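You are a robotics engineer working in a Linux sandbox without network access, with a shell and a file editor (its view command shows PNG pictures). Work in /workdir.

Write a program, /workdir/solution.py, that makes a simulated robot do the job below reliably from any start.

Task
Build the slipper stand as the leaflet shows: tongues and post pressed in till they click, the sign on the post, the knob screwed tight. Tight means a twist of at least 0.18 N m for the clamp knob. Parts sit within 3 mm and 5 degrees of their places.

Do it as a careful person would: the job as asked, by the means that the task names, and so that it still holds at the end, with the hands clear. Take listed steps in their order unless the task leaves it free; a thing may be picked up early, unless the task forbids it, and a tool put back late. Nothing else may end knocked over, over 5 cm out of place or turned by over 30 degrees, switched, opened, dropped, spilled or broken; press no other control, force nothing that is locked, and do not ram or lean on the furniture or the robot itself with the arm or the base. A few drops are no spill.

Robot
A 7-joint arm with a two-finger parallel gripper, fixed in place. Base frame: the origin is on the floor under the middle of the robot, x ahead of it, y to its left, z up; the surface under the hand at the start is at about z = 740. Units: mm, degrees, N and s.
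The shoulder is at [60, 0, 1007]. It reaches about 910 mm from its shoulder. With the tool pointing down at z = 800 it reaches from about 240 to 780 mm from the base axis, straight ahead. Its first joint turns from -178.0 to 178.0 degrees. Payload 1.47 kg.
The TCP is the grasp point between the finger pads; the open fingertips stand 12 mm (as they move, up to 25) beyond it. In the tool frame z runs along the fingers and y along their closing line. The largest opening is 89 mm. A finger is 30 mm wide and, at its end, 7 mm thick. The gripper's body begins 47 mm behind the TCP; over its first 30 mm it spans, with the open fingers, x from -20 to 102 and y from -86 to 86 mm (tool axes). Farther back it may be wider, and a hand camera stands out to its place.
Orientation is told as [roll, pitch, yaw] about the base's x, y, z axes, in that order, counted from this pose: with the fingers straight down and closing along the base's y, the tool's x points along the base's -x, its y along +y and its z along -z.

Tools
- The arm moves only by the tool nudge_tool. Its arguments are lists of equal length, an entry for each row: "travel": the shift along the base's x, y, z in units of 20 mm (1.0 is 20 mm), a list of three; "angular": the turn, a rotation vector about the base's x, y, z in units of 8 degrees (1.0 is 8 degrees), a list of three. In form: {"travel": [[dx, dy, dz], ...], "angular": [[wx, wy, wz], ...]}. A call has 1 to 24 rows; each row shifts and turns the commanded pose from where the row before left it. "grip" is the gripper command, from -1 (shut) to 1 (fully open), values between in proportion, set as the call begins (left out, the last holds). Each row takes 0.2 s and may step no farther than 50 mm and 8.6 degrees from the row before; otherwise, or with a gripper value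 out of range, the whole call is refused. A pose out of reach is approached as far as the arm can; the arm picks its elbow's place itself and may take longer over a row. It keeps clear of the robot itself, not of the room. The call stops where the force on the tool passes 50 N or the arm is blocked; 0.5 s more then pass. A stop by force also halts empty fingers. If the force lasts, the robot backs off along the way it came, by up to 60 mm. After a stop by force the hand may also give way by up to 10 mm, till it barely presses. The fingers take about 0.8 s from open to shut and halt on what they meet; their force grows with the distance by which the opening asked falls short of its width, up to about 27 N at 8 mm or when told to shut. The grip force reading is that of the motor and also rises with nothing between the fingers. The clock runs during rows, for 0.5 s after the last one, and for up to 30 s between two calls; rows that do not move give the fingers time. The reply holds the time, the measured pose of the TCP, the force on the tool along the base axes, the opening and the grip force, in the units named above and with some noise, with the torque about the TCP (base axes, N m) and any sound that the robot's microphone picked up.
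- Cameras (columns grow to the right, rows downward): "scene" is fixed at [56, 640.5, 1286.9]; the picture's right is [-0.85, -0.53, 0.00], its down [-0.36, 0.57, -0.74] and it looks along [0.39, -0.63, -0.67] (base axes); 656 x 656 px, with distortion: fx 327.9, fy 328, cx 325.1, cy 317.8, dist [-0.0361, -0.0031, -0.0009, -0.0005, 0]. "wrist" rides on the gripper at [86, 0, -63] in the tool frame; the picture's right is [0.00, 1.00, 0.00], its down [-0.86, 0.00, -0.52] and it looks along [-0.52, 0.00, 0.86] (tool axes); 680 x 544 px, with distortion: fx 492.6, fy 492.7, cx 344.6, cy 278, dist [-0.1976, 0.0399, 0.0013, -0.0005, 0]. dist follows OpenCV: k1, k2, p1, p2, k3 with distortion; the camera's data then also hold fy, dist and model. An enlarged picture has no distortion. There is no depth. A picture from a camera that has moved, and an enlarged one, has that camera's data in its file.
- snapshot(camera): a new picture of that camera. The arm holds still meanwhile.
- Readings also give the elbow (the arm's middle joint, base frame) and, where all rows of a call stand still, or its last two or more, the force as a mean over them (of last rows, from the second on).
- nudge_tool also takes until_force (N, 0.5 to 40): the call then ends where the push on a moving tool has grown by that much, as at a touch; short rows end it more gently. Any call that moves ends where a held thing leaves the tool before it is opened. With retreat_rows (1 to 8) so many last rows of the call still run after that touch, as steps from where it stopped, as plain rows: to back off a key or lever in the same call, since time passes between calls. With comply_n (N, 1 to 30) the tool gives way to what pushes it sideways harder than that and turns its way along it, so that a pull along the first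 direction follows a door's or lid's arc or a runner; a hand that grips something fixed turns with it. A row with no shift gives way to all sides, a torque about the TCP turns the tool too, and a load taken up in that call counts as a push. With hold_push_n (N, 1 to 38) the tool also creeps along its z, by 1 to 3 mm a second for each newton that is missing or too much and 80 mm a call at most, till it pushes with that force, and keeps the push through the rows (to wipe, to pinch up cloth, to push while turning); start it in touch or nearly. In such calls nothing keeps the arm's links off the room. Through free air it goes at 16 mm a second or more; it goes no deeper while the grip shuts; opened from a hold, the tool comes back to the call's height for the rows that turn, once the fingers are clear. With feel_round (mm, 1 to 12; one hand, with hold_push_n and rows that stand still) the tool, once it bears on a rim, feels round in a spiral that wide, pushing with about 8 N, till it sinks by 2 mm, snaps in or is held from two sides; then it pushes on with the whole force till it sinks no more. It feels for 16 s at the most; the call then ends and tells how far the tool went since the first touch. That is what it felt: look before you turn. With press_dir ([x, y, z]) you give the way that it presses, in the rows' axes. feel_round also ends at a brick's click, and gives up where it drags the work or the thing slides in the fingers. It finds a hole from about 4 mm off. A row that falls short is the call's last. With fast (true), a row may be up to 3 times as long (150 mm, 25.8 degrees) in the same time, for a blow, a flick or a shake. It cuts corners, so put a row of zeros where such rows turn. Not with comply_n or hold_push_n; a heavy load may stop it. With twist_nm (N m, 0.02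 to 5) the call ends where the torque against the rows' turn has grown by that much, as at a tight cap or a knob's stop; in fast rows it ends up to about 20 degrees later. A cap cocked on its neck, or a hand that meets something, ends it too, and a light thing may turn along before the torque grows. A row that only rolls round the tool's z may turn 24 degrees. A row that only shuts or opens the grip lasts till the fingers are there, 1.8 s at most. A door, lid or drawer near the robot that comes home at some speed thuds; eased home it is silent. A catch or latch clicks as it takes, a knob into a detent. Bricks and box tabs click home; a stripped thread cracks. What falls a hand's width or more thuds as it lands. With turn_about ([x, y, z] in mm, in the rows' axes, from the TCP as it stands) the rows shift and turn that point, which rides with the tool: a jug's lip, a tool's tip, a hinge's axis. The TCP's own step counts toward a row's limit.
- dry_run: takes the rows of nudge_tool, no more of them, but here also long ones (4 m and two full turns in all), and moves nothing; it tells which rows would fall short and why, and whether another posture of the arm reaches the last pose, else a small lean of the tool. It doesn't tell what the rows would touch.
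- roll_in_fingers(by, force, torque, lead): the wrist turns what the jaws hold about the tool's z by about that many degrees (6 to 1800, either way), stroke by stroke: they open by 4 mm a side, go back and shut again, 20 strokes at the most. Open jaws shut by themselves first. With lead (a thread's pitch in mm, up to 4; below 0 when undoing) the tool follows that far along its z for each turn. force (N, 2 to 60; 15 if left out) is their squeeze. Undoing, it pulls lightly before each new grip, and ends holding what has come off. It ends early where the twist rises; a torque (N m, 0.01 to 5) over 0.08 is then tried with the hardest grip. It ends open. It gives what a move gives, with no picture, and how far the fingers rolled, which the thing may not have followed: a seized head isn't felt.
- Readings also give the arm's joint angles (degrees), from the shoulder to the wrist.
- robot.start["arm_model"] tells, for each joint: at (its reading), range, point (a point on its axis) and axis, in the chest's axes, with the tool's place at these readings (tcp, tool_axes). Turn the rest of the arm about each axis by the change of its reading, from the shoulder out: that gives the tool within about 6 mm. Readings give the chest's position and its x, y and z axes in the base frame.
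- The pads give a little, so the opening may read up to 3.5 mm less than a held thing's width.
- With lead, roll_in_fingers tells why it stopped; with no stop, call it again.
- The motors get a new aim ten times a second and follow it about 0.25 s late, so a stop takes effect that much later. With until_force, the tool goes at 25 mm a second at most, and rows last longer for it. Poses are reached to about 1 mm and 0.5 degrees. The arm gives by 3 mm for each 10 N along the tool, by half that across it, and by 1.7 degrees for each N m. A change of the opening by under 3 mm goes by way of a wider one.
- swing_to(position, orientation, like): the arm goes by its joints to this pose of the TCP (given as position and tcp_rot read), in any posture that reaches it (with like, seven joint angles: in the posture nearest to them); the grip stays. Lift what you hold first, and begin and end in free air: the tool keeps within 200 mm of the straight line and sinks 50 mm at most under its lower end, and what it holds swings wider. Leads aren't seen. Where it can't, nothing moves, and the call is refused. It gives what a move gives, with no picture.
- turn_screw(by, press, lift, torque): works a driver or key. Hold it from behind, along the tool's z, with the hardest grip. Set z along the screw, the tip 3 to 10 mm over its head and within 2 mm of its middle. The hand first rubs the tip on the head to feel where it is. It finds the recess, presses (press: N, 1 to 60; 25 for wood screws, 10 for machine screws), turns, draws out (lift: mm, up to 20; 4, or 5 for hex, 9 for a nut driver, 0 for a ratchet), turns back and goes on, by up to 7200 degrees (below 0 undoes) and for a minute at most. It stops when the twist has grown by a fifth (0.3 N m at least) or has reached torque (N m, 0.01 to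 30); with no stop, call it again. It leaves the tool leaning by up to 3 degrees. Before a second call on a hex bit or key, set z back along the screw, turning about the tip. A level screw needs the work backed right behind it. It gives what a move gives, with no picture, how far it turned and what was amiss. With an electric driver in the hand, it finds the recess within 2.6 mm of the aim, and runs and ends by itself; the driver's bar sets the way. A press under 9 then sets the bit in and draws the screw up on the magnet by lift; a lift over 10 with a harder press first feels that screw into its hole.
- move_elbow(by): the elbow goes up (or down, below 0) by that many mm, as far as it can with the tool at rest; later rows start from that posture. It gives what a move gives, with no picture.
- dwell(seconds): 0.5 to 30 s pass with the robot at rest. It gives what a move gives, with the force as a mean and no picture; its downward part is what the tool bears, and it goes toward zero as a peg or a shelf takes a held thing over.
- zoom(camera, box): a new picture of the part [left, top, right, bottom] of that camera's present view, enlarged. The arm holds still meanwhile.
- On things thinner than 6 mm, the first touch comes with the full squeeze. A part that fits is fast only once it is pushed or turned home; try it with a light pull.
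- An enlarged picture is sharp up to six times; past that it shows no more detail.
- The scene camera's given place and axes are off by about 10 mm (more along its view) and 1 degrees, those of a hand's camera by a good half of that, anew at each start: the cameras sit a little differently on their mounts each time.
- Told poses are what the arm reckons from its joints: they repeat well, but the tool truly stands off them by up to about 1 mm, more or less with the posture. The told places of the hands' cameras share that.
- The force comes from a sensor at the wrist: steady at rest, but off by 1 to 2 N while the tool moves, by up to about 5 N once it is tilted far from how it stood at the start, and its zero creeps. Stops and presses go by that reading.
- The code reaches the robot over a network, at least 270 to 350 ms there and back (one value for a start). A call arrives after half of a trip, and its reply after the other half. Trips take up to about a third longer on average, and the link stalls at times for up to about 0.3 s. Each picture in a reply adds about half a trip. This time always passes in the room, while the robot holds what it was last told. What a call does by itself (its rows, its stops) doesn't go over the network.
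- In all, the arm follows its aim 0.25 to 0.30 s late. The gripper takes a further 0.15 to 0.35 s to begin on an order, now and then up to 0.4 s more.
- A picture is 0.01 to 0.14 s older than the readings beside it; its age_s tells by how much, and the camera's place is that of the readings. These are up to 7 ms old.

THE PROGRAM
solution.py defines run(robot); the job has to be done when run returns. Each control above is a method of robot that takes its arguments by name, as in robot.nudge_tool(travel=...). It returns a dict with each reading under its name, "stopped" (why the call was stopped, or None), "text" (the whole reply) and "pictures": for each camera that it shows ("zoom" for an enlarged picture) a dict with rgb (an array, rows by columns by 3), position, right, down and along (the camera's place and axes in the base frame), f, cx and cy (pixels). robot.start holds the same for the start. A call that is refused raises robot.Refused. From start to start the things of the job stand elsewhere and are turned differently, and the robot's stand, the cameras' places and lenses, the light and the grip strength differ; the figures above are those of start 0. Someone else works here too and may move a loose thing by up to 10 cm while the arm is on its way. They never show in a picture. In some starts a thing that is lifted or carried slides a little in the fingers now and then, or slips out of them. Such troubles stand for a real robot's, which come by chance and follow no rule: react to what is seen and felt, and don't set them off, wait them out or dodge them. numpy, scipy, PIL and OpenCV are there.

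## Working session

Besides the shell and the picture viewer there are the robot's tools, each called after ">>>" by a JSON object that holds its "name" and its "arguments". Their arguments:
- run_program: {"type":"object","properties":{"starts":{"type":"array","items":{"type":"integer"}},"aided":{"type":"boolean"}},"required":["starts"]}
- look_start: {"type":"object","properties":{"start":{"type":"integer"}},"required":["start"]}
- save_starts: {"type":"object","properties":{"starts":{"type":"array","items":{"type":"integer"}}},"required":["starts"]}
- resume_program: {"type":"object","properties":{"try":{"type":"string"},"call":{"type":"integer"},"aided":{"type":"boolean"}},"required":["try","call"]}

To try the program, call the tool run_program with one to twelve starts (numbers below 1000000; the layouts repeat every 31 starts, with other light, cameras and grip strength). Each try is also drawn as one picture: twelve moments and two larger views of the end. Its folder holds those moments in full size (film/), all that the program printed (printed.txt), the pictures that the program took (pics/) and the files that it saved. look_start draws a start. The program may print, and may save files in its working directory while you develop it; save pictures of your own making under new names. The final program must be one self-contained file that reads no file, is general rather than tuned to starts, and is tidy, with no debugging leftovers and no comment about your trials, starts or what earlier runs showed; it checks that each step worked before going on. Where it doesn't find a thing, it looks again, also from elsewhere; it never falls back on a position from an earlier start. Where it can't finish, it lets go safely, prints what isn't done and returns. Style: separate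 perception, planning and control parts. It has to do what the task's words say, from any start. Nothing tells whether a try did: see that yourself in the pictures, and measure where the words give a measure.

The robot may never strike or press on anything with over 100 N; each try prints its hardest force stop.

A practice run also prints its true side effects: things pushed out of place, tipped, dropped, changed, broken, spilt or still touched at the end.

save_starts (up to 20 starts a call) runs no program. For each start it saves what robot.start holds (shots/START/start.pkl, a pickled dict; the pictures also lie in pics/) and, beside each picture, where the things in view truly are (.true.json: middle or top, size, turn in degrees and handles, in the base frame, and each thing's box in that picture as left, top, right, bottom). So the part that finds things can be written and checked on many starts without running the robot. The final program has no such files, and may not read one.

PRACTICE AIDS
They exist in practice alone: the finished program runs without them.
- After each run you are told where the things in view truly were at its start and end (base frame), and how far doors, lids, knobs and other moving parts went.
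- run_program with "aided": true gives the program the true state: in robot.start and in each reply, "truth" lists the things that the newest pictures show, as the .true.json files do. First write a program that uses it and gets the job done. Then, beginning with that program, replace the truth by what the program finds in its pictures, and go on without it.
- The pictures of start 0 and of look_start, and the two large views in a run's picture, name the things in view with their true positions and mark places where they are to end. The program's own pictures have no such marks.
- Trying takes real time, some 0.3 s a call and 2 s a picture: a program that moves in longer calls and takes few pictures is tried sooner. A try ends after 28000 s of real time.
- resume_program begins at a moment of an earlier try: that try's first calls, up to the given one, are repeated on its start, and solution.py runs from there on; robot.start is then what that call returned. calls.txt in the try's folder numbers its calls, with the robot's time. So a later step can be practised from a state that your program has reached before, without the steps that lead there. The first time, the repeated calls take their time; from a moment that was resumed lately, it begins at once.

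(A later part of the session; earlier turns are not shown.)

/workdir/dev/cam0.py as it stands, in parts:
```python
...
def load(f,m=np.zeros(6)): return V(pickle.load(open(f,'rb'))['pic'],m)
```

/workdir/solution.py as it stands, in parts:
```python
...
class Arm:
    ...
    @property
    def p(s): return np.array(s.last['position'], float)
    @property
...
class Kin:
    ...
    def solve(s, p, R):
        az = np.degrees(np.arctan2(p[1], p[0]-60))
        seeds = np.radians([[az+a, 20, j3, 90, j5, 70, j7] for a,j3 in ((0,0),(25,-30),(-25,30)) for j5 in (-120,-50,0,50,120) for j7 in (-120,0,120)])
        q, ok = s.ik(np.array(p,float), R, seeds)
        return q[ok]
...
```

View /workdir/pics/a.png

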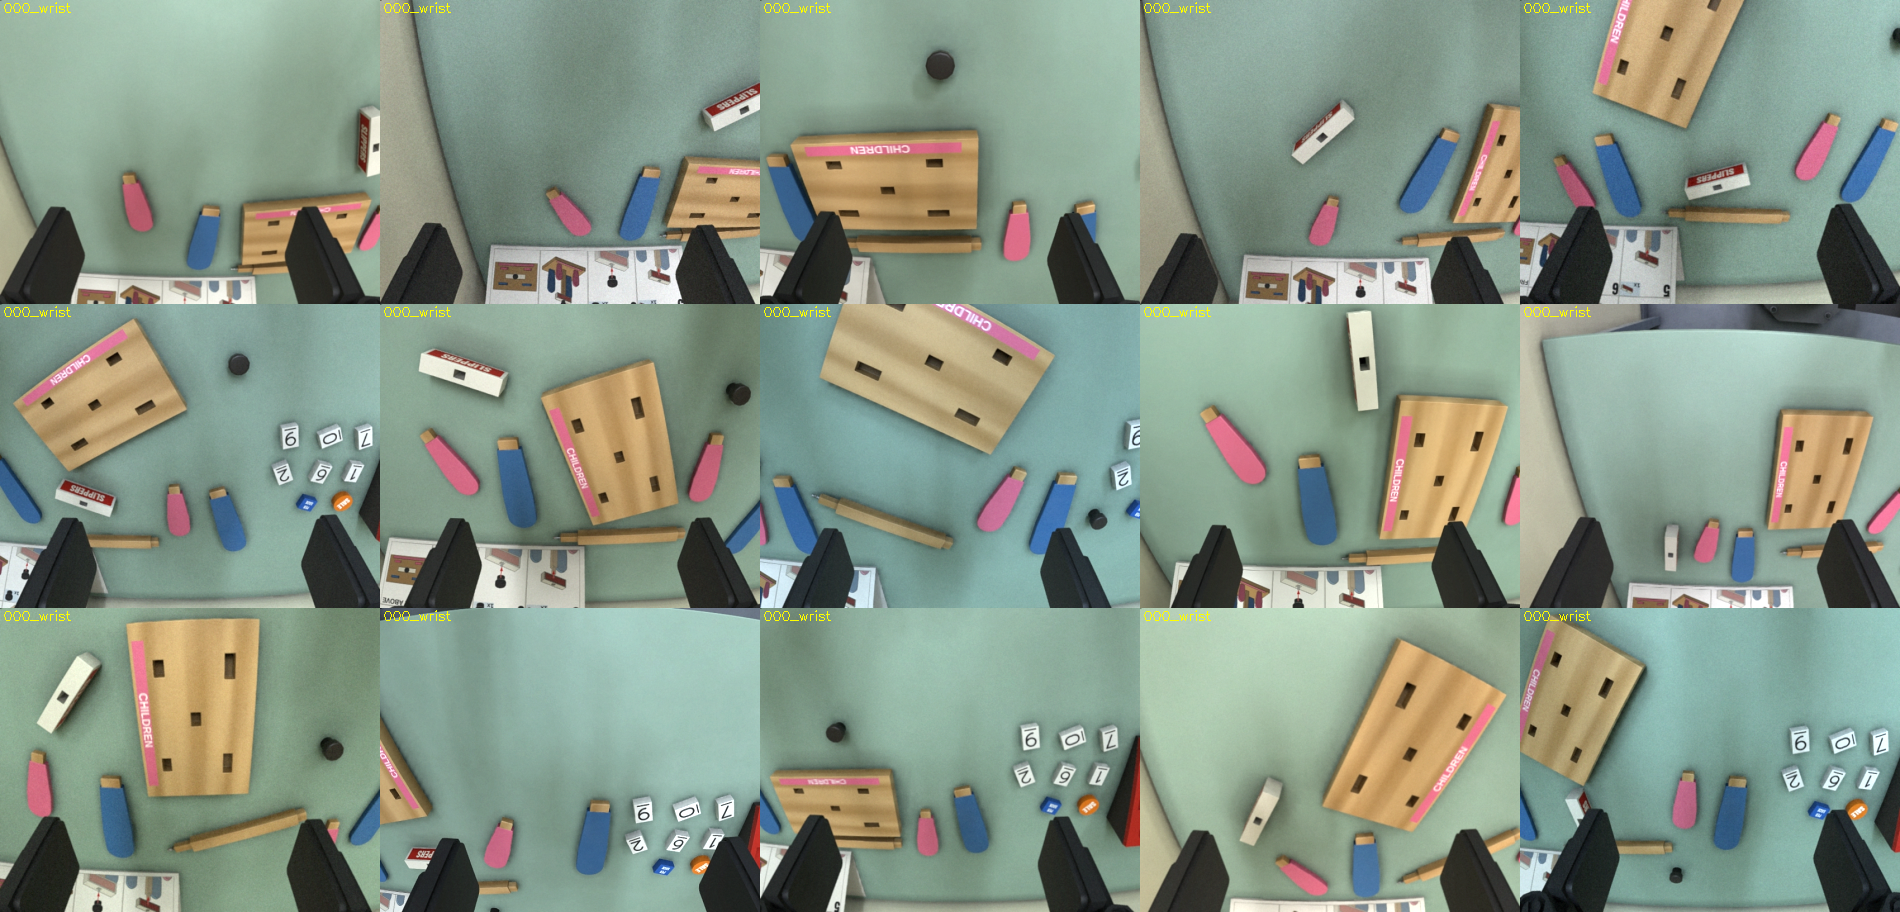

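```bash
mkdir -p /workdir/src; cd /workdir
cat > build.sh <<'EOF'
#!/bin/bash
cd /workdir; python3 - "$@" <<'PY'
import glob,sys
parts=[open(f).read().strip('\n') for f in sorted(glob.glob('src/*.py'))+sys.argv[1:]]
open('solution.py','w').write('\n\n\n'.join(parts)+'\n')
PY
EOF
chmod +x build.sh
cat > src/10_models.py <<'EOF'
"""Builds the slipper stand: long tongues, post, short tongues, sign, clamp knob.

Perception  finds the parts by colour in the hand camera's pictures and fits their outlines.
Planning    chooses grips, spots for regripping and clear paths over a height map of the table.
Control     moves the arm and the fingers.
The job     takes the leaflet's steps in order and checks each one.

Units are mm, degrees and N. A pose is a 4 x 4 matrix in the robot's base frame.
"""
import itertools

import cv2
import numpy as np
from scipy.spatial import ConvexHull
from scipy.spatial.transform import Rotation


# ======================================================================================
# Geometry and the shapes of the kit
# ======================================================================================

UP = np.array([0.0, 0.0, 1.0])
TABLE, NEUTRAL, WOOD, PINK, BLUE, RED, OTHER, DARK = range(8)


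def make_pose(axes=np.eye(3), origin=(0, 0, 0)):
    pose = np.eye(4)
    pose[:3, :3], pose[:3, 3] = axes, origin
    return pose


def shift(x=0.0, y=0.0, z=0.0):
    return make_pose(origin=(x, y, z))


def turn(axis, angle):
    return make_pose(Rotation.from_euler(axis, angle, degrees=True).as_matrix())


def twist(step, about=np.zeros(3)):
    """The motion that turns by step[3:] (radians) about a point, then shifts by step[:3]."""
    axes = Rotation.from_rotvec(step[3:]).as_matrix()
    return make_pose(axes, about - axes @ about + step[:3])


def inverse(pose):
    return make_pose(pose[:3, :3].T, -pose[:3, :3].T @ pose[:3, 3])


def transform(pose, points):
    return np.asarray(points, float) @ pose[:3, :3].T + pose[:3, 3]


def unit(vectors):
    return vectors / (np.linalg.norm(vectors, axis=-1, keepdims=True) + 1e-12)


def bearing(vector):
    return np.degrees(np.arctan2(vector[1], vector[0]))


def gap(one, other, point=(0, 0, 0)):
    """How far a point moves, and by what angle, from one pose to another."""
    angle = Rotation.from_matrix(one[:3, :3].T @ other[:3, :3]).magnitude()
    return np.linalg.norm(transform(one, point) - transform(other, point)), np.degrees(angle)


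def box(x, y, z):
    """Corners of a box; a side is given as its two ends or as a size centred on zero."""
    sides = [side if np.ndim(side) else (-side / 2, side / 2) for side in (x, y, z)]
    return np.array(list(itertools.product(*sides)), float)


def prism(radius, z, sides):
    angles = (np.arange(sides) + 0.5) * 2 * np.pi / sides
    return np.array([[radius * np.cos(a), radius * np.sin(a), h] for a in angles for h in z])


def spread(start, end, spacing):
    """Evenly spaced points along a line, clear of its ends."""
    count = max(1, int(np.linalg.norm(end - start) / spacing))
    return start + np.outer((np.arange(count) + 0.5) / count, end - start)


class Solid:
    """A convex piece with points along its edges and the two face normals at each."""

    def __init__(self, corners, paints=(), bevel=0.0, spacing=3.0):
        self.corners, self.paints, self.bevel = corners, paints, bevel
        hull = ConvexHull(corners)
        self.planes = np.unique(hull.equations.round(6), axis=0)
        rows = []
        for face, neighbours in enumerate(hull.neighbors):
            for other in neighbours[neighbours > face]:
                normals = hull.equations[[face, other], :3]
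                if normals[0] @ normals[1] < 0.9999:
                    start, end = corners[np.intersect1d(hull.simplices[face], hull.simplices[other])]
                    rows += [[point, unit(end - start), *normals] for point in spread(start, end, spacing)]
        self.edges = np.array(rows)

    def outline(self, eye):
        """Points of the silhouette as seen from eye, with their outward normals."""
        point, along, left, right = self.edges.transpose(1, 0, 2)
        sight = eye - point
        keep = (sight * left).sum(1) * (sight * right).sum(1) < 0
        corner = ((left + right) / (1 + (left * right).sum(1))[:, None])[keep]
        out = unit(np.cross(along[keep], sight[keep]))
        jut = (out * corner).sum(1, keepdims=True)
        out = out * np.sign(jut)
        return point[keep] - self.bevel * (np.abs(jut) - 1) * out, along[keep], out

    def hides(self, eye, points, margin):
        """Which points lie behind or inside this piece, grown by margin."""
        at_eye = self.planes[:, :3] @ eye + self.planes[:, 3] - margin
        slope = (points - eye) @ self.planes[:, :3].T
        crossing = -at_eye / np.where(np.abs(slope) < 1e-9, 1e-9, slope)
        enters = np.where(slope < 0, crossing, 0).max(1)
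        leaves = np.where(slope >= 0, crossing, 1).min(1)
        return enters < np.minimum(leaves, 1)


class Mark:
    """A rectangle on a face that looks along +z or +-y: a socket's mouth or a label."""

    def __init__(self, centre, size, normal, paints):
        self.paints, self.normal = paints, np.array(normal, float)
        first = np.array([1.0, 0.0, 0.0])
        second = np.cross(self.normal, first)
        self.corners = np.array([np.add(centre, a * first * size[0] / 2 + b * second * size[1] / 2)
                                 for a, b in ((-1, -1), (1, -1), (1, 1), (-1, 1))])
        rows = []
        for start, end in zip(self.corners, np.roll(self.corners, -1, axis=0)):
            along = unit(end - start)
            rows += [[point, along, np.cross(along, self.normal)]
                     for point in spread(start + along, end - along, 2.0 if max(size) < 50 else 4.0)]
        self.edges = np.array(rows)

    def outline(self, eye):
        sight = unit(eye - self.corners.mean(0))
        return self.edges[:len(self.edges) if sight @ self.normal > 0.2 else 0].transpose(1, 0, 2)


class Shape:
    """A part. Its x runs across it and its z points up once it is mounted."""

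    def __init__(self, name, solids, marks=(), rests=()):
        self.name, self.solids, self.marks = name, solids, marks
        self.paints = solids[0].paints
        self.corners = np.vstack([solid.corners for solid in solids])
        self.size = np.ptp(self.corners, axis=0)
        self.middle = self.corners.min(0) + self.size / 2
        self.skin = np.vstack([self.corners] + [solid.edges[::3, 0] for solid in solids])
        self.rests = rests


def tongue_shape(name, paint, length, width, tenon):
    radius, foot = width / 2, tenon / 2 + 4
    half = [(foot, TENON), (radius, TENON + 0.55 * (length - TENON))]
    half += [(radius * np.cos(a), length - radius + radius * np.sin(a)) for a in np.radians(range(0, 91, 15))]
    blade = np.unique(np.round([[side * x, y, z] for x, z in half for side in (-1, 1) for y in (-6, 6)], 6), axis=0)
    solids = [Solid(blade, (paint,), 1.2), Solid(box(tenon, 12, (0, TENON)), (WOOD,), 0.3, 2.0)]
    return Shape(name, solids, rests=(FLAT, ON_EDGE))


TENON = 16.0
UPRIGHT, INVERTED, FLAT = np.eye(4), turn('x', 180), turn('x', -90)
ON_EDGE = turn('y', 90)

LONG_SOCKETS = [(-66.0, 42.0), (66.0, 42.0)]
SHORT_SOCKETS = [(-66.0, -42.0), (66.0, -42.0)]
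BASE = Shape('base', [Solid(box(240, 150, (-26, 0)), (WOOD, PINK), 1.2, 5.0)], rests=(UPRIGHT,), marks=[
    Mark((0, -64, 0), (200, 14), UP, (PINK,)),
    Mark((0, 0, -0.5), (18.8, 12.8), UP, (DARK,)),
    *[Mark((x, y, -0.5), (30.8, 12.8), UP, (DARK,)) for x, y in LONG_SOCKETS],
    *[Mark((x, y, -0.5), (20.8, 12.8), UP, (DARK,)) for x, y in SHORT_SOCKETS]])
LONG = tongue_shape('long tongue', BLUE, 181.0, 52.0, 30.0)
SHORT = tongue_shape('short tongue', PINK, 131.0, 44.0, 20.0)
POST = Shape('post', rests=(FLAT, ON_EDGE), solids=[
    Solid(box(24, 18, (TENON, 206)), (WOOD,), 1.2),
    Solid(box(18, 12, (0, TENON)), (WOOD,), 0.3, 2.0),
    Solid(box(14, 10, (206, 239)), (WOOD,), 0.3, 2.0),
    Solid(prism(2.9, (239, 253), 12))])
SIGN = Shape('sign', [Solid(box(110, 24, (0, 36)), (NEUTRAL, RED), 1.0)], rests=(UPRIGHT, FLAT, ON_EDGE), marks=[
    Mark((0, 0, 35.5), (15, 11), UP, (DARK,)), Mark((0, 0, 0.5), (15, 11), -UP, (DARK,))])
KNOB = Shape('knob', rests=(UPRIGHT, INVERTED, FLAT), solids=[
    Solid(prism(15.5, (14, 28), 12), (DARK,), 1.2, 2.0), Solid(prism(11.0, (0, 14), 24), (DARK,), 0.5, 2.0)])


# ======================================================================================
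# The hand
# ======================================================================================

FULL_OPENING = 88.8
CAMERA_IN_TOOL = make_pose(np.column_stack([[0, 1, 0], [-0.8557, 0, -0.5175], [-0.5175, 0, 0.8557]]), (86, 0, -63))


def fingertip(opening):
    """How far the fingertips stand beyond the TCP: they swing out as they shut."""
    return np.sqrt(55.0 ** 2 - (opening / 2 - 9) ** 2) - 29.9


def finger_boxes(opening):
    """Both fingers, from tip to knuckle, as boxes in the tool frame."""
    steps = [(30, 0, 7, 0, 16), (30, 0, 14, 16, 36), (28, -1, 23, 36, 52), (16, 5, 34, 48, 62), (14, 10, 43, 60, 92)]
    tip, half = fingertip(opening), opening / 2
    return [box(width, (side * (half + inner), side * (half + outer)), (tip - high, tip - low))
            for side in (-1, 1) for width, inner, outer, low, high in steps]


def palm_boxes():
    """The gripper's body, the box on its back and the camera with its bracket."""
    return [box(44, 100, (-75, -47)), box(60, 108, (-110, -75)), box(78, 108, (-155, -110)),
            box((-60, -30), 42, (-130, -78)), box((72, 112), 32, (-92, -52)), box((35, 85), 14, (-128, -82))]
EOF
cat > src/20_perception.py <<'EOF'
# ======================================================================================
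# Perception
# ======================================================================================

# Each paint as (log red/green, log blue/green), counted from the table's own colour.
TINTS = [(TABLE, (0.0, 0.0)), (NEUTRAL, (0.18, 0.03)), (WOOD, (0.39, -0.31)), (WOOD, (0.55, -0.5)),
         (PINK, (0.84, 0.3)), (PINK, (0.55, 0.2)), (BLUE, (-0.33, 0.45)), (BLUE, (-0.5, 0.5)),
         (RED, (1.35, 0.05)), (RED, (0.8, -0.05)), (OTHER, (0.05, 0.28)), (OTHER, (-0.35, 0.95)),
         (OTHER, (0.9, -0.9)), (OTHER, (0.3, -1.0)), (OTHER, (-0.7, -0.3))]

# How far a fit may stray, in mm along and degrees about the axes that it is given.
ON_TABLE = (10, 10, 0.05, 0.02, 0.02, 10)
FREELY = (10, 10, 10, 10, 10, 10)
IN_HAND = (5, 0.5, 5, 1.5, 6, 1.5)


def tint_of(image):
    smooth = cv2.GaussianBlur(image, (0, 0), 1.2) + 2
    return np.log(smooth[..., [0, 2]] / smooth[..., 1:2]), smooth.mean(2)


def sample(image, at, how=cv2.INTER_LINEAR):
    at = at.astype(np.float32)
    return cv2.remap(image, at[..., 0], at[..., 1], how)


def disc(radius):
    size = 2 * int(round(radius)) + 1
    return cv2.getStructuringElement(cv2.MORPH_ELLIPSE, (size, size))


class Camera:
    """What is learnt about the hand camera in this run: its true seat and the table's colour."""

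    def __init__(self):
        self.mount = np.eye(4)
        self.table_tint = None

    def learn_colours(self, pictures):
        tints = np.vstack([tint_of(p['rgb'].astype(np.float32))[0][::3, ::3].reshape(-1, 2) for p in pictures])
        counts, reds, blues = np.histogram2d(*tints.T, bins=80, range=[[-0.8, 0.8]] * 2)
        red, blue = np.unravel_index(cv2.GaussianBlur(counts, (0, 0), 1).argmax(), counts.shape)
        near = np.linalg.norm(tints - (reds[red] + 0.01, blues[blue] + 0.01), axis=1) < 0.08
        self.table_tint = np.median(tints[near], axis=0).astype(np.float32)


class View:
    """A picture without its distortion, each pixel labelled with its paint."""

    def __init__(self, camera, picture, tool, opening):
        self.camera, self.tool = camera, tool
        axes = np.column_stack([picture['right'], picture['down'], picture['along']])
        self.told = make_pose(Rotation.from_matrix(axes).as_matrix(), picture['position'])
        self.focal = picture['f']
        self._undistort(picture)
        self._label()
        fingers = self.mask([transform(tool, corners) for corners in finger_boxes(opening)])
        calibrated = not np.allclose(camera.mount, np.eye(4))
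        self.usable &= cv2.dilate(fingers.astype(np.uint8), disc(7 if calibrated else 45)) == 0

    def _undistort(self, picture):
        height, width = picture['rgb'].shape[:2]
        lens = np.array([[picture['f'], 0, picture['cx']], [0, picture.get('fy', picture['f']), picture['cy']], [0, 0, 1]])
        self.centre = np.array([picture['cx'] + 70, picture['cy'] + 50])
        ideal = np.array([[self.focal, 0, self.centre[0]], [0, self.focal, self.centre[1]], [0, 0, 1]])
        dist = np.array(picture.get('dist', np.zeros(5)), float)
        x, y = cv2.initUndistortRectifyMap(lens, dist, None, ideal, (width + 140, height + 100), cv2.CV_32FC1)
        self.image = cv2.remap(picture['rgb'], x, y, cv2.INTER_CUBIC, borderMode=cv2.BORDER_REPLICATE).astype(np.float32)
        self.usable = (x > 2) & (x < width - 3) & (y > 2) & (y < height - 3)

    def _label(self):
        tint, light = tint_of(self.image)
        tint -= self.camera.table_tint
        distances = np.array([(tint[..., 0] - a) ** 2 + (tint[..., 1] - b) ** 2 for _, (a, b) in TINTS])
        self.labels = np.array([paint for paint, _ in TINTS], np.uint8)[distances.argmin(0)]
        table = light[(self.labels == TABLE) & self.usable]
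        self.level = np.percentile(table if len(table) > 5000 else light[self.usable], 60)
        limit = np.array([0.33, 0.48, 0.38, 0.25, 0.2, 0.15, 0.4])[self.labels]
        self.labels[light < limit * self.level] = DARK

    @property
    def pose(self):
        return self.told @ self.camera.mount

    @property
    def eye(self):
        return self.pose[:3, 3]

    def project(self, points):
        """Pixels of points, and their depths."""
        seen = transform(inverse(self.pose), points)
        depth = np.maximum(seen[..., 2], 1.0)
        return self.focal * seen[..., :2] / depth[..., None] + self.centre, depth

    def on_level(self, pixels, z):
        rays = np.column_stack([(pixels - self.centre) / self.focal, np.ones(len(pixels))]) @ self.pose[:3, :3].T
        return self.eye + rays * ((z - self.eye[2]) / np.minimum(rays[:, 2], -0.05))[:, None]

    def shows(self, points):
        pixels, depth = self.project(points)
        return (sample(self.usable.view(np.uint8), pixels[None], cv2.INTER_NEAREST)[0] > 0) & (depth > 20)

    def mask(self, hulls):
        """The pixels covered by convex bodies, each given by its corners."""
        canvas = np.zeros(self.labels.shape, np.uint8)
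        for corners in hulls:
            pixels, depth = self.project(corners)
            if (depth > 10).sum() > 2:
                outline = cv2.convexHull((np.clip(pixels[depth > 10], -2e4, 2e4) * 8).astype(np.int32))
                cv2.fillConvexPoly(canvas, outline, 1, shift=3)
        return canvas > 0

    def cover(self, things, margin=0):
        """The pixels covered by (shape, pose) pairs, grown by margin pixels."""
        mask = self.mask([transform(pose, solid.corners) for shape, pose in things for solid in shape.solids])
        return cv2.dilate(mask.astype(np.uint8), disc(margin)) > 0


class Edges:
    """A shape's visible outline in one view, matched to the nearest likely edges of the picture."""

    def __init__(self, view, shape, pose, others, reach):
        self.view = view
        self._visible_outline(shape, pose, others)
        if len(self.points):
            self._search(reach)
        else:
            self.offset = self.scale = self.found = np.zeros(0)

    def _visible_outline(self, shape, pose, others):
        eye = transform(inverse(pose), self.view.eye)
        rows, paints, self.total = [], [], 0
        for piece in [*shape.solids, *shape.marks]:
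            if not piece.paints:
                continue
            point, along, out = piece.outline(eye)
            keep = np.ones(len(point), bool)
            if piece in shape.solids:
                for solid in shape.solids:
                    if solid is not piece:
                        keep &= ~solid.hides(eye, point + 0.5 * out, 0.3)
            self.total += keep.sum()
            rows.append(np.stack([point, point + along, point + out], axis=1)[keep])
            paints.append(np.tile(np.isin(np.arange(8), piece.paints), (keep.sum(), 1)))
        rows, paints = transform(pose, np.vstack(rows)), np.vstack(paints)
        keep = self.view.shows(rows[:, 0]) if len(rows) else np.zeros(0, bool)
        for other, place in others:
            back = inverse(place)
            for solid in other.solids:
                keep &= ~solid.hides(transform(back, self.view.eye), transform(back, rows[:, 0]), 1.5)
        pixels, depth = self.view.project(rows[keep])
        self.points, self.paints, self.pixels = rows[keep, 0], paints[keep], pixels[:, 0]
        self.scale = self.view.focal / depth[:, 0]
        self.tangent = unit(pixels[:, 1] - pixels[:, 0])
        normal = self.tangent[:, ::-1] * (1, -1)
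        self.normal = normal * np.sign(((pixels[:, 2] - pixels[:, 0]) * normal).sum(1, keepdims=True))

    def _search(self, reach):
        """Along each normal, the sharpest step that has the piece's paint on its inner side."""
        limit = np.maximum(reach * self.scale, 2.0)
        half = int(2 * min(limit.max(), 70)) + 7
        steps = np.arange(-half, half + 1) / 2
        line = self.pixels[:, None] + self.normal[:, None] * steps[:, None]
        colour = sum(sample(self.view.image, line + self.tangent[:, None] * side) for side in (-2, -1, 0, 1, 2)) / 5
        contrast = np.linalg.norm(colour[:, 8:-4] - colour[:, 4:-8], axis=2) / self.view.level
        rows = np.arange(len(line))
        painted = self.paints[rows[:, None], sample(self.view.labels, line, cv2.INTER_NEAREST)].astype(float)
        usable = sample(self.view.usable.view(np.uint8), line, cv2.INTER_NEAREST) > 0
        inside, outside = (painted[:, :-12] + painted[:, 2:-10]) / 2, (painted[:, 12:] + painted[:, 10:-2]) / 2
        steps = steps[6:-6]
        merit = np.sqrt(contrast) * (0.2 + inside * (1 - 0.7 * outside)) * np.exp(-0.5 * (steps / limit[:, None]) ** 2)
        peak = (contrast[:, 1:-1] >= contrast[:, 2:]) & (contrast[:, 1:-1] > contrast[:, :-2])
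        merit = (merit * usable[:, 6:-6] * (np.abs(steps) <= limit[:, None]))[:, 1:-1] * peak
        best = merit.argmax(1) + 1
        before, top, after = (contrast[rows, best + k] for k in (-1, 0, 1))
        self.offset = steps[best] + 0.25 * np.clip((after - before) / (2 * top - before - after + 1e-9), -1, 1)
        self.found = (merit.max(1) > 0) * np.clip((top - 0.04) / 0.08, 0, 1)

    def gradient(self):
        """How each offset answers to a shift of its point in the base frame."""
        slant = (self.normal * (self.pixels - self.view.centre)).sum(1, keepdims=True) / self.view.focal
        return np.hstack([self.normal, -slant]) * self.scale[:, None] @ self.view.pose[:3, :3].T

    def jacobian(self, about):
        gradient = self.gradient()
        return np.hstack([gradient, np.cross(self.points - about, gradient)])

    def weights(self, reach):
        """Robust weights, eased because neighbouring points share their errors."""
        width = np.maximum(0.35 * reach * self.scale, 0.7)
        return self.found / (1 + (self.offset / width) ** 2) ** 2 / (0.25 + (0.25 * self.scale) ** 2) / 6

    def agreeing(self):
        return ((np.abs(self.offset) < np.maximum(0.7 * self.scale, 1.2)) * self.found).sum()


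class Fit:
    """A pose with how well the pictures bear it out."""

    def __init__(self, pose, edges):
        self.pose = pose
        count = sum(len(e.points) for e in edges)
        self.seen = count / max(1, sum(e.total for e in edges))
        self.agreement = sum(e.agreeing() for e in edges) / max(count, 12)


def stiffness(freedom, axes):
    both = np.kron(np.eye(2), axes)
    return both @ np.diag(np.r_[freedom[:3], np.radians(freedom[3:])] ** -2.0) @ both.T


def narrowing(reach):
    """Search ranges that shrink from reach down to a millimetre."""
    return np.geomspace(reach, 1.0, 3 + int(2 * np.log2(reach)))


def fit_pose(shape, guess, views, freedom, others=(), reach=5.0, axes=np.eye(3), about=None):
    """Moves a shape from its guessed pose till its outline lies on the edges in the views."""
    about = transform(guess, shape.middle) if about is None else about
    prior, step = stiffness(freedom, axes), np.zeros(6)
    for span in narrowing(reach):
        system, target = prior.copy(), -prior @ step
        for view in views:
            edges = Edges(view, shape, twist(step, about) @ guess, others, span)
            if len(edges.points):
                jacobian = edges.jacobian(about + step[:3])
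                weighted = jacobian.T * edges.weights(span)
                system += weighted @ jacobian
                target += weighted @ edges.offset
        step += np.linalg.solve(system, target)
    pose = twist(step, about) @ guess
    return Fit(pose, [Edges(view, shape, pose, others, 1.5) for view in views])


def calibrate(camera, base, views):
    """Finds the camera's seat on the hand together with the base's pose, from views all round."""
    poses = [fit_pose(BASE, base, [view], (10, 10, 6, 0.5, 0.5, 3), reach=12.0).pose for view in views]
    prior = np.zeros((12, 12))
    prior[:6, :6] = stiffness((20, 20, 3, 0.02, 0.02, 20), np.eye(3))
    prior[6:, 6:] = stiffness((6, 6, 6, 1, 1, 1), np.eye(3))
    in_camera = [inverse(view.pose) @ pose for view, pose in zip(views, poses)]
    step, about = np.zeros(12), base[:3, 3]
    for round_, span in enumerate([3.0, 3.0, 2.0, 1.5, 1.0, 1.0]):
        system, target = prior.copy(), -prior @ step
        pose = twist(step[:6], about) @ base
        for view, seen in zip(views, in_camera):
            matched = view.pose @ seen if round_ < 2 else pose
            edges = Edges(view, BASE, matched, (), span)
            if not len(edges.points):
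                continue
            drift = transform(pose @ inverse(matched), edges.points) - edges.points
            on_camera = -edges.jacobian(view.eye) @ np.kron(np.eye(2), view.pose[:3, :3])
            jacobian = np.hstack([edges.jacobian(about), on_camera])
            weighted = jacobian.T * edges.weights(span)
            system += weighted @ jacobian
            target += weighted @ (edges.offset - (edges.gradient() * drift).sum(1))
        step += np.linalg.solve(system, target)
        camera.mount = twist(step[6:])
    pose = twist(step[:6], about) @ base
    return Fit(pose, [Edges(view, BASE, pose, (), 1.5) for view in views])


def overlap(view, shape, pose, others):
    """How well a shape matches the patch of its paint that it lies on: 1 is perfect."""
    free = view.usable & ~view.cover(others, 2)
    body = view.cover([(shape, pose)])
    painted = np.zeros_like(body)
    for solid in shape.solids:
        painted |= view.mask([transform(pose, solid.corners)]) & np.isin(view.labels, solid.paints or range(1, 8))
    for mark in shape.marks:
        painted |= view.mask([transform(pose, mark.corners)]) & (view.labels != TABLE)
    scale = view.focal / np.linalg.norm(transform(pose, shape.middle) - view.eye)
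    rim = (cv2.distanceTransform((~body).astype(np.uint8), cv2.DIST_L2, 3) < 6 * scale) & ~body
    spill = rim & np.isin(view.labels, shape.paints)
    score = (painted & free).sum() / max(1, ((body | spill) & free).sum())
    if shape is BASE:
        strip = view.mask([transform(pose, shape.marks[0].corners)]) & free
        score *= min(1.0, 2 * (view.labels[strip] == PINK).sum() / max(1, strip.sum()))
    return score


def patches(view, paints, others, z):
    """Patches of these paints outside the known things, each as points on the level z and an area."""
    mask = (np.isin(view.labels, paints) & view.usable & ~view.cover(others, 3)).astype(np.uint8)
    mask = cv2.morphologyEx(cv2.morphologyEx(mask, cv2.MORPH_OPEN, disc(1)), cv2.MORPH_CLOSE, disc(2))
    mask = cv2.morphologyEx(mask, cv2.MORPH_OPEN, disc(3))
    for contour in cv2.findContours(mask, cv2.RETR_EXTERNAL, cv2.CHAIN_APPROX_NONE)[0]:
        if len(contour) > 30:
            yield contour[:, 0].astype(float), view.on_level(contour[:, 0].astype(float), z)


def resting(shape, rest, level):
    """The shape in one of its resting poses, its middle over the origin and its length along x."""
    spans = np.ptp(transform(rest, shape.corners), axis=0)
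    pose = turn('z', 90 if spans[1] > spans[0] + 5 or (shape is KNOB and rest is FLAT) else 0) @ rest
    middle = transform(pose, shape.middle)
    return shift(-middle[0], -middle[1], level - transform(pose, shape.corners)[:, 2].min()) @ pose


def footprint(points):
    """Centre, length, width and bearing of the least rectangle round some points."""
    centre, (length, width), angle = cv2.minAreaRect(points[:, :2].astype(np.float32))
    return (np.array(centre), length, width, angle) if length >= width else (np.array(centre), width, length, angle + 90)


def base_guesses(view, others, level):
    """Poses for the base, from pink strips of about the right size."""
    for _, points in patches(view, (PINK,), others, level + BASE.size[2]):
        centre, length, width, angle = footprint(points)
        if 160 < length < 240 and width < 30:
            for flip in (0, 180):
                yield shift(*centre, level + BASE.size[2]) @ turn('z', angle + flip) @ shift(y=64)


def part_guesses(view, shape, others, level, rests):
    """Poses for a part, from patches that look about as large as it would there."""
    for pixels, _ in patches(view, shape.paints, others, level):
        for rest in rests:
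            lying = resting(shape, rest, level)
            z = transform(lying, shape.middle)[2]
            centre, length, width, angle = footprint(view.on_level(pixels, z))
            if length > 1.5 * shape.size.max() + 30 or np.hypot(*centre) > 1100:
                continue
            flips = (0, 180) if shape is not KNOB else (0, 15) if rest is not FLAT else range(0, 360, 45)
            for flip in flips:
                pose = shift(*centre) @ turn('z', angle + flip) @ lying
                painted = np.vstack([s.corners for s in shape.solids if s.paints == shape.paints])
                model = footprint(view.on_level(view.project(transform(pose, painted))[0], z))
                if 0.75 < length / model[1] < 1.25 and 0.6 < width / model[2] < 1.5:
                    yield shift(*(centre - model[0])) @ pose


def detect(view, shape, others, level, rests=None):
    """All places where the view shows this shape resting on the given level, the surest first."""
    guesses = base_guesses(view, others, level) if shape is BASE else \
        part_guesses(view, shape, others, level, rests or shape.rests)
    fits = []
    for guess in guesses:
        fit = fit_pose(shape, guess, [view], ON_TABLE, others, reach=7.0)
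        if fit.seen > 0.6 and fit.agreement > 0.4:
            fit.overlap = overlap(view, shape, fit.pose, others)
            fit.score = fit.overlap + 0.5 * fit.agreement
            if fit.overlap > 0.7:
                fits.append(fit)
    return distinct(shape, fits)


def distinct(shape, fits):
    """The best of the fits at each place."""
    kept = []
    for fit in sorted(fits, key=lambda f: -f.score):
        if all(gap(fit.pose, other.pose, shape.middle)[0] > 35 for other in kept):
            kept.append(fit)
    return kept
EOF
cat > dev/viz.py <<'EOF'
import numpy as np, cv2, pickle, json, sys
sys.path.insert(0,'/workdir')
import solution as S
np.set_printoptions(suppress=True,precision=2,linewidth=200)
PAL=np.array([[60,110,60],[230,230,230],[60,150,210],[200,120,255],[230,120,30],[20,20,220],[0,255,255],[0,0,0]],np.uint8)
def tool_of(o): return S.make_pose(S.Rotation.from_euler('xyz',o['tcp_rot'],degrees=True).as_matrix()@np.diag([-1.,1,-1]),o['position'])
def draw(v,things=(),others=(),labels=False):
    im=PAL[v.labels].copy() if labels else np.clip(v.image[...,::-1]*130/v.level,0,255).astype(np.uint8).copy()
    im[~v.usable]//=2
    for sh,p in things:
        e=S.Edges(v,sh,p,others,1.5)
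        for u,o,f,s in zip(e.pixels,e.offset,e.found,e.scale):
            cv2.circle(im,tuple((u*8).astype(int)),10,(0,255,0) if abs(o)<max(.7*s,1.2) and f>.5 else (0,0,255),-1,cv2.LINE_AA,3)
    return im
def tiles(ims,cols,w,out='a'):
    ims=[cv2.resize(i,(w,int(i.shape[0]*w/i.shape[1])),interpolation=cv2.INTER_AREA) for i in ims]
    while len(ims)%cols: ims.append(ims[0]*0)
    cv2.imwrite(f'/workdir/pics/{out}.png',np.vstack([np.hstack(ims[i:i+cols]) for i in range(0,len(ims),cols)]))
NAMES={'base':'stand base','long tongue':'long tongue','short tongue':'short tongue','post':'stand post','sign':'sign','knob':'knob'}
EOF
cat > dev/t_detect.py <<'EOF'
from viz import *
import time
ims=[]
for s in range(31):
    st=pickle.load(open(f'shots/{s}/start.pkl','rb')); pic=st['pictures']['wrist']
    T=json.load(open(f'shots/{s}/pics/000_wrist.true.json'))['things']
    t0=time.time(); cam=S.Camera(); cam.learn_colours([pic]); v=S.View(cam,pic,tool_of(st),88.8); t1=time.time()
    known=[]; out=''
    for sh in (S.BASE,S.LONG,S.SHORT,S.POST,S.SIGN,S.KNOB):
        for f in S.detect(v,sh,known,740):
            c=S.transform(f.pose,sh.middle); tt=min((t for t in T if NAMES[sh.name] in t['name']),key=lambda t:np.linalg.norm(c-t['centre']),default=None)
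            d=np.linalg.norm(c-tt['centre']) if tt else 999
            a=(S.bearing(f.pose[:3,2])-90 if sh in (S.LONG,S.SHORT,S.POST) else S.bearing(f.pose[:3,0]))-(tt['yaw'] if tt else 0)
            per=180 if sh is S.SIGN else 30 if sh is S.KNOB else 360
            out+=f' {sh.name[:5]} d{d:.0f} a{(a+per/2)%per-per/2:.0f} z{f.pose[2,2]:.0f} o{f.overlap:.2f} e{f.agreement:.2f}|'; known.append((sh,f.pose))
    print(s,round(pic['f']),round(pic['cy']),f'{t1-t0:.1f} {time.time()-t1:.1f}',out)
    if s in (3,5,8,9,11,12): ims+=[draw(v,known),draw(v,labels=True)]
tiles(ims,4,480)
EOF
./build.sh; python3 dev/t_detect.py
```

```text
0 493 278 0.3 0.5  long  d8 a0 z-0 o0.89 e0.79| short d8 a-1 z-0 o0.94 e0.74| knob d8 a-13 z1 o0.72 e0.81|
1 493 278 0.2 0.5  base d12 a-0 z1 o0.94 e0.41| long  d11 a-1 z0 o0.88 e0.64| short d12 a-1 z0 o0.89 e0.63| sign d10 a-0 z1 o0.92 e0.62|
2 493 278 0.2 0.3  long  d10 a1 z0 o0.83 e0.80| short d8 a0 z-0 o0.91 e0.67| sign d8 a-0 z0 o0.72 e0.56|
3 493 278 0.2 0.4  long  d1 a-0 z-0 o0.88 e0.97| short d3 a0 z-0 o0.94 e0.97| sign d7 a-1 z1 o0.78 e0.67|
4 493 278 0.3 0.4  base d2 a-0 z1 o0.95 e0.52| short d3 a0 z-0 o0.92 e0.68| knob d6 a13 z-1 o0.85 e0.66|
5 493 278 0.1 0.2  long  d13 a-0 z0 o0.92 e0.92| short d15 a-1 z0 o0.94 e0.81| sign d8 a-0 z1 o0.90 e0.86|
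6 493 278 0.1 0.2  long  d5 a-1 z-0 o0.88 e0.56| short d6 a-1 z0 o0.91 e0.62| sign d4 a-1 z1 o0.88 e0.53|
7 493 278 0.1 0.3  long  d13 a-1 z0 o0.86 e0.86| short d13 a-0 z0 o0.91 e0.81| sign d14 a-0 z1 o0.93 e0.90|
8 493 278 0.2 0.7  long  d4 a-1 z-0 o0.91 e0.99| long  d38 a-0 z0 o0.76 e0.70| short d6 a-1 z0 o0.92 e0.86| post d6 a1 z0 o0.86 e0.89| sign d4 a0 z1 o0.89 e0.94|
9 493 278 0.2 0.7  base d4 a-0 z1 o0.98 e0.95| long  d6 a1 z-0 o0.86 e0.80| short d5 a-0 z-0 o0.93 e0.71| sign d7 a1 z-0 o0.83 e0.85| knob d3 a-12 z-1 o0.75 e0.80|
10 493 278 0.2 0.1  long  d3 a-0 z-0 o0.97 e0.97| short d2 a-1 z-0 o0.97 e0.90|
11 493 278 0.1 0.6  base d4 a-0 z1 o0.95 e0.59| long  d6 a0 z0 o0.86 e0.76| short d7 a-1 z0 o0.91 e0.74| short d7 a0 z-0 o0.84 e0.61| post d25 a0 z0 o0.76 e0.69| sign d4 a0 z1 o0.89 e0.88| knob d2 a11 z-0 o0.79 e0.66|
12 493 278 0.2 0.2  long  d19 a-3 z0 o0.70 e0.62| short d13 a1 z0 o0.90 e0.75| short d254 a85 z0 o0.85 e0.64|
13 493 278 0.1 0.2  long  d3 a0 z-0 o0.86 e0.93| short d4 a1 z-0 o0.95 e0.86| sign d7 a0 z1 o0.92 e0.73|
14 493 278 0.1 0.3  base d1 a0 z1 o0.92 e0.53| long  d4 a0 z0 o0.87 e0.56| short d6 a0 z0 o0.91 e0.67| sign d5 a1 z1 o0.96 e0.80|
15 493 278 0.1 0.1  long  d1 a0 z-0 o0.90 e0.67| short d1 a0 z0 o0.91 e0.84|
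16 493 278 0.1 0.2  short d4 a-0 z0 o0.93 e0.74| sign d4 a-1 z1 o0.93 e0.83|
17 493 278 0.1 0.3  base d1 a-1 z1 o0.97 e0.92| long  d2 a-1 z-0 o0.84 e0.87| short d3 a-0 z-0 o0.92 e0.69| sign d5 a-1 z1 o0.93 e0.76|
18 493 278 0.2 0.9  base d7 a-0 z1 o0.96 e0.68| long  d5 a-0 z-0 o0.87 e0.75| post d20 a-0 z0 o0.81 e0.81| sign d5 a-0 z1 o0.93 e0.80| knob d9 a-3 z-0 o0.77 e0.69|
19 493 278 0.2 0.9  base d4 a-1 z1 o0.98 e0.89| long  d7 a-1 z0 o0.90 e0.80| short d6 a-1 z0 o0.94 e0.97| post d25 a-0 z-0 o0.82 e0.79| sign d5 a-1 z1 o0.95 e0.86| knob d4 a-2 z1 o0.79 e0.71|
20 493 278 0.2 0.5  long  d1 a-0 z-0 o0.88 e0.94| short d1 a0 z-0 o0.95 e0.94| knob d1 a11 z1 o0.71 e0.72|
21 493 278 0.2 0.4  long  d3 a0 z0 o0.92 e0.88| short d5 a0 z0 o0.97 e0.73| knob d4 a-12 z1 o0.78 e0.94|
22 493 278 0.2 0.4  long  d14 a-0 z0 o0.89 e0.84| short d16 a-0 z0 o0.97 e0.85| sign d12 a-0 z1 o0.94 e0.90| sign d55 a83 z0 o0.80 e0.44|
23 493 278 0.2 0.6  base d5 a-0 z1 o0.97 e0.64| long  d7 a1 z-0 o0.94 e0.88| short d5 a-0 z-0 o0.97 e0.91| sign d1 a-1 z1 o0.94 e0.98| knob d2 a4 z1 o0.76 e0.84|
24 493 278 0.2 0.1  long  d17 a-0 z-0 o0.93 e0.83| short d9 a3 z0 o0.91 e0.63|
25 493 278 0.2 0.4  base d7 a-0 z1 o0.91 e0.58| long  d7 a1 z0 o0.85 e0.60| short d8 a-0 z-0 o0.91 e0.67| knob d6 a-13 z1 o0.74 e0.56|
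26 493 278 0.2 0.8  base d7 a-0 z1 o0.96 e0.79| long  d8 a-1 z0 o0.94 e0.93| short d7 a-1 z0 o0.97 e0.87| sign d5 a-1 z1 o0.90 e0.88| knob d7 a8 z1 o0.75 e0.74|
27 493 278 0.2 0.4  base d5 a-0 z1 o0.98 e0.46| long  d4 a1 z0 o0.88 e0.91| short d4 a1 z-0 o0.94 e0.99| sign d2 a-0 z1 o0.94 e0.74|
28 493 278 0.2 0.6  long  d3 a0 z0 o0.85 e0.73| short d6 a-0 z0 o0.92 e0.71|
29 493 278 0.2 0.8  base d10 a-1 z1 o0.93 e0.51| short d6 a-0 z-0 o0.91 e0.65| post d40 a180 z0 o0.83 e0.76| knob d2 a-11 z-1 o0.78 e0.74|
30 493 278 0.2 0.6  base d4 a1 z1 o0.96 e0.55| long  d3 a1 z0 o0.84 e0.70| short d3 a1 z0 o0.91 e0.64| knob d6 a-1 z-1 o0.74 e0.68|
```

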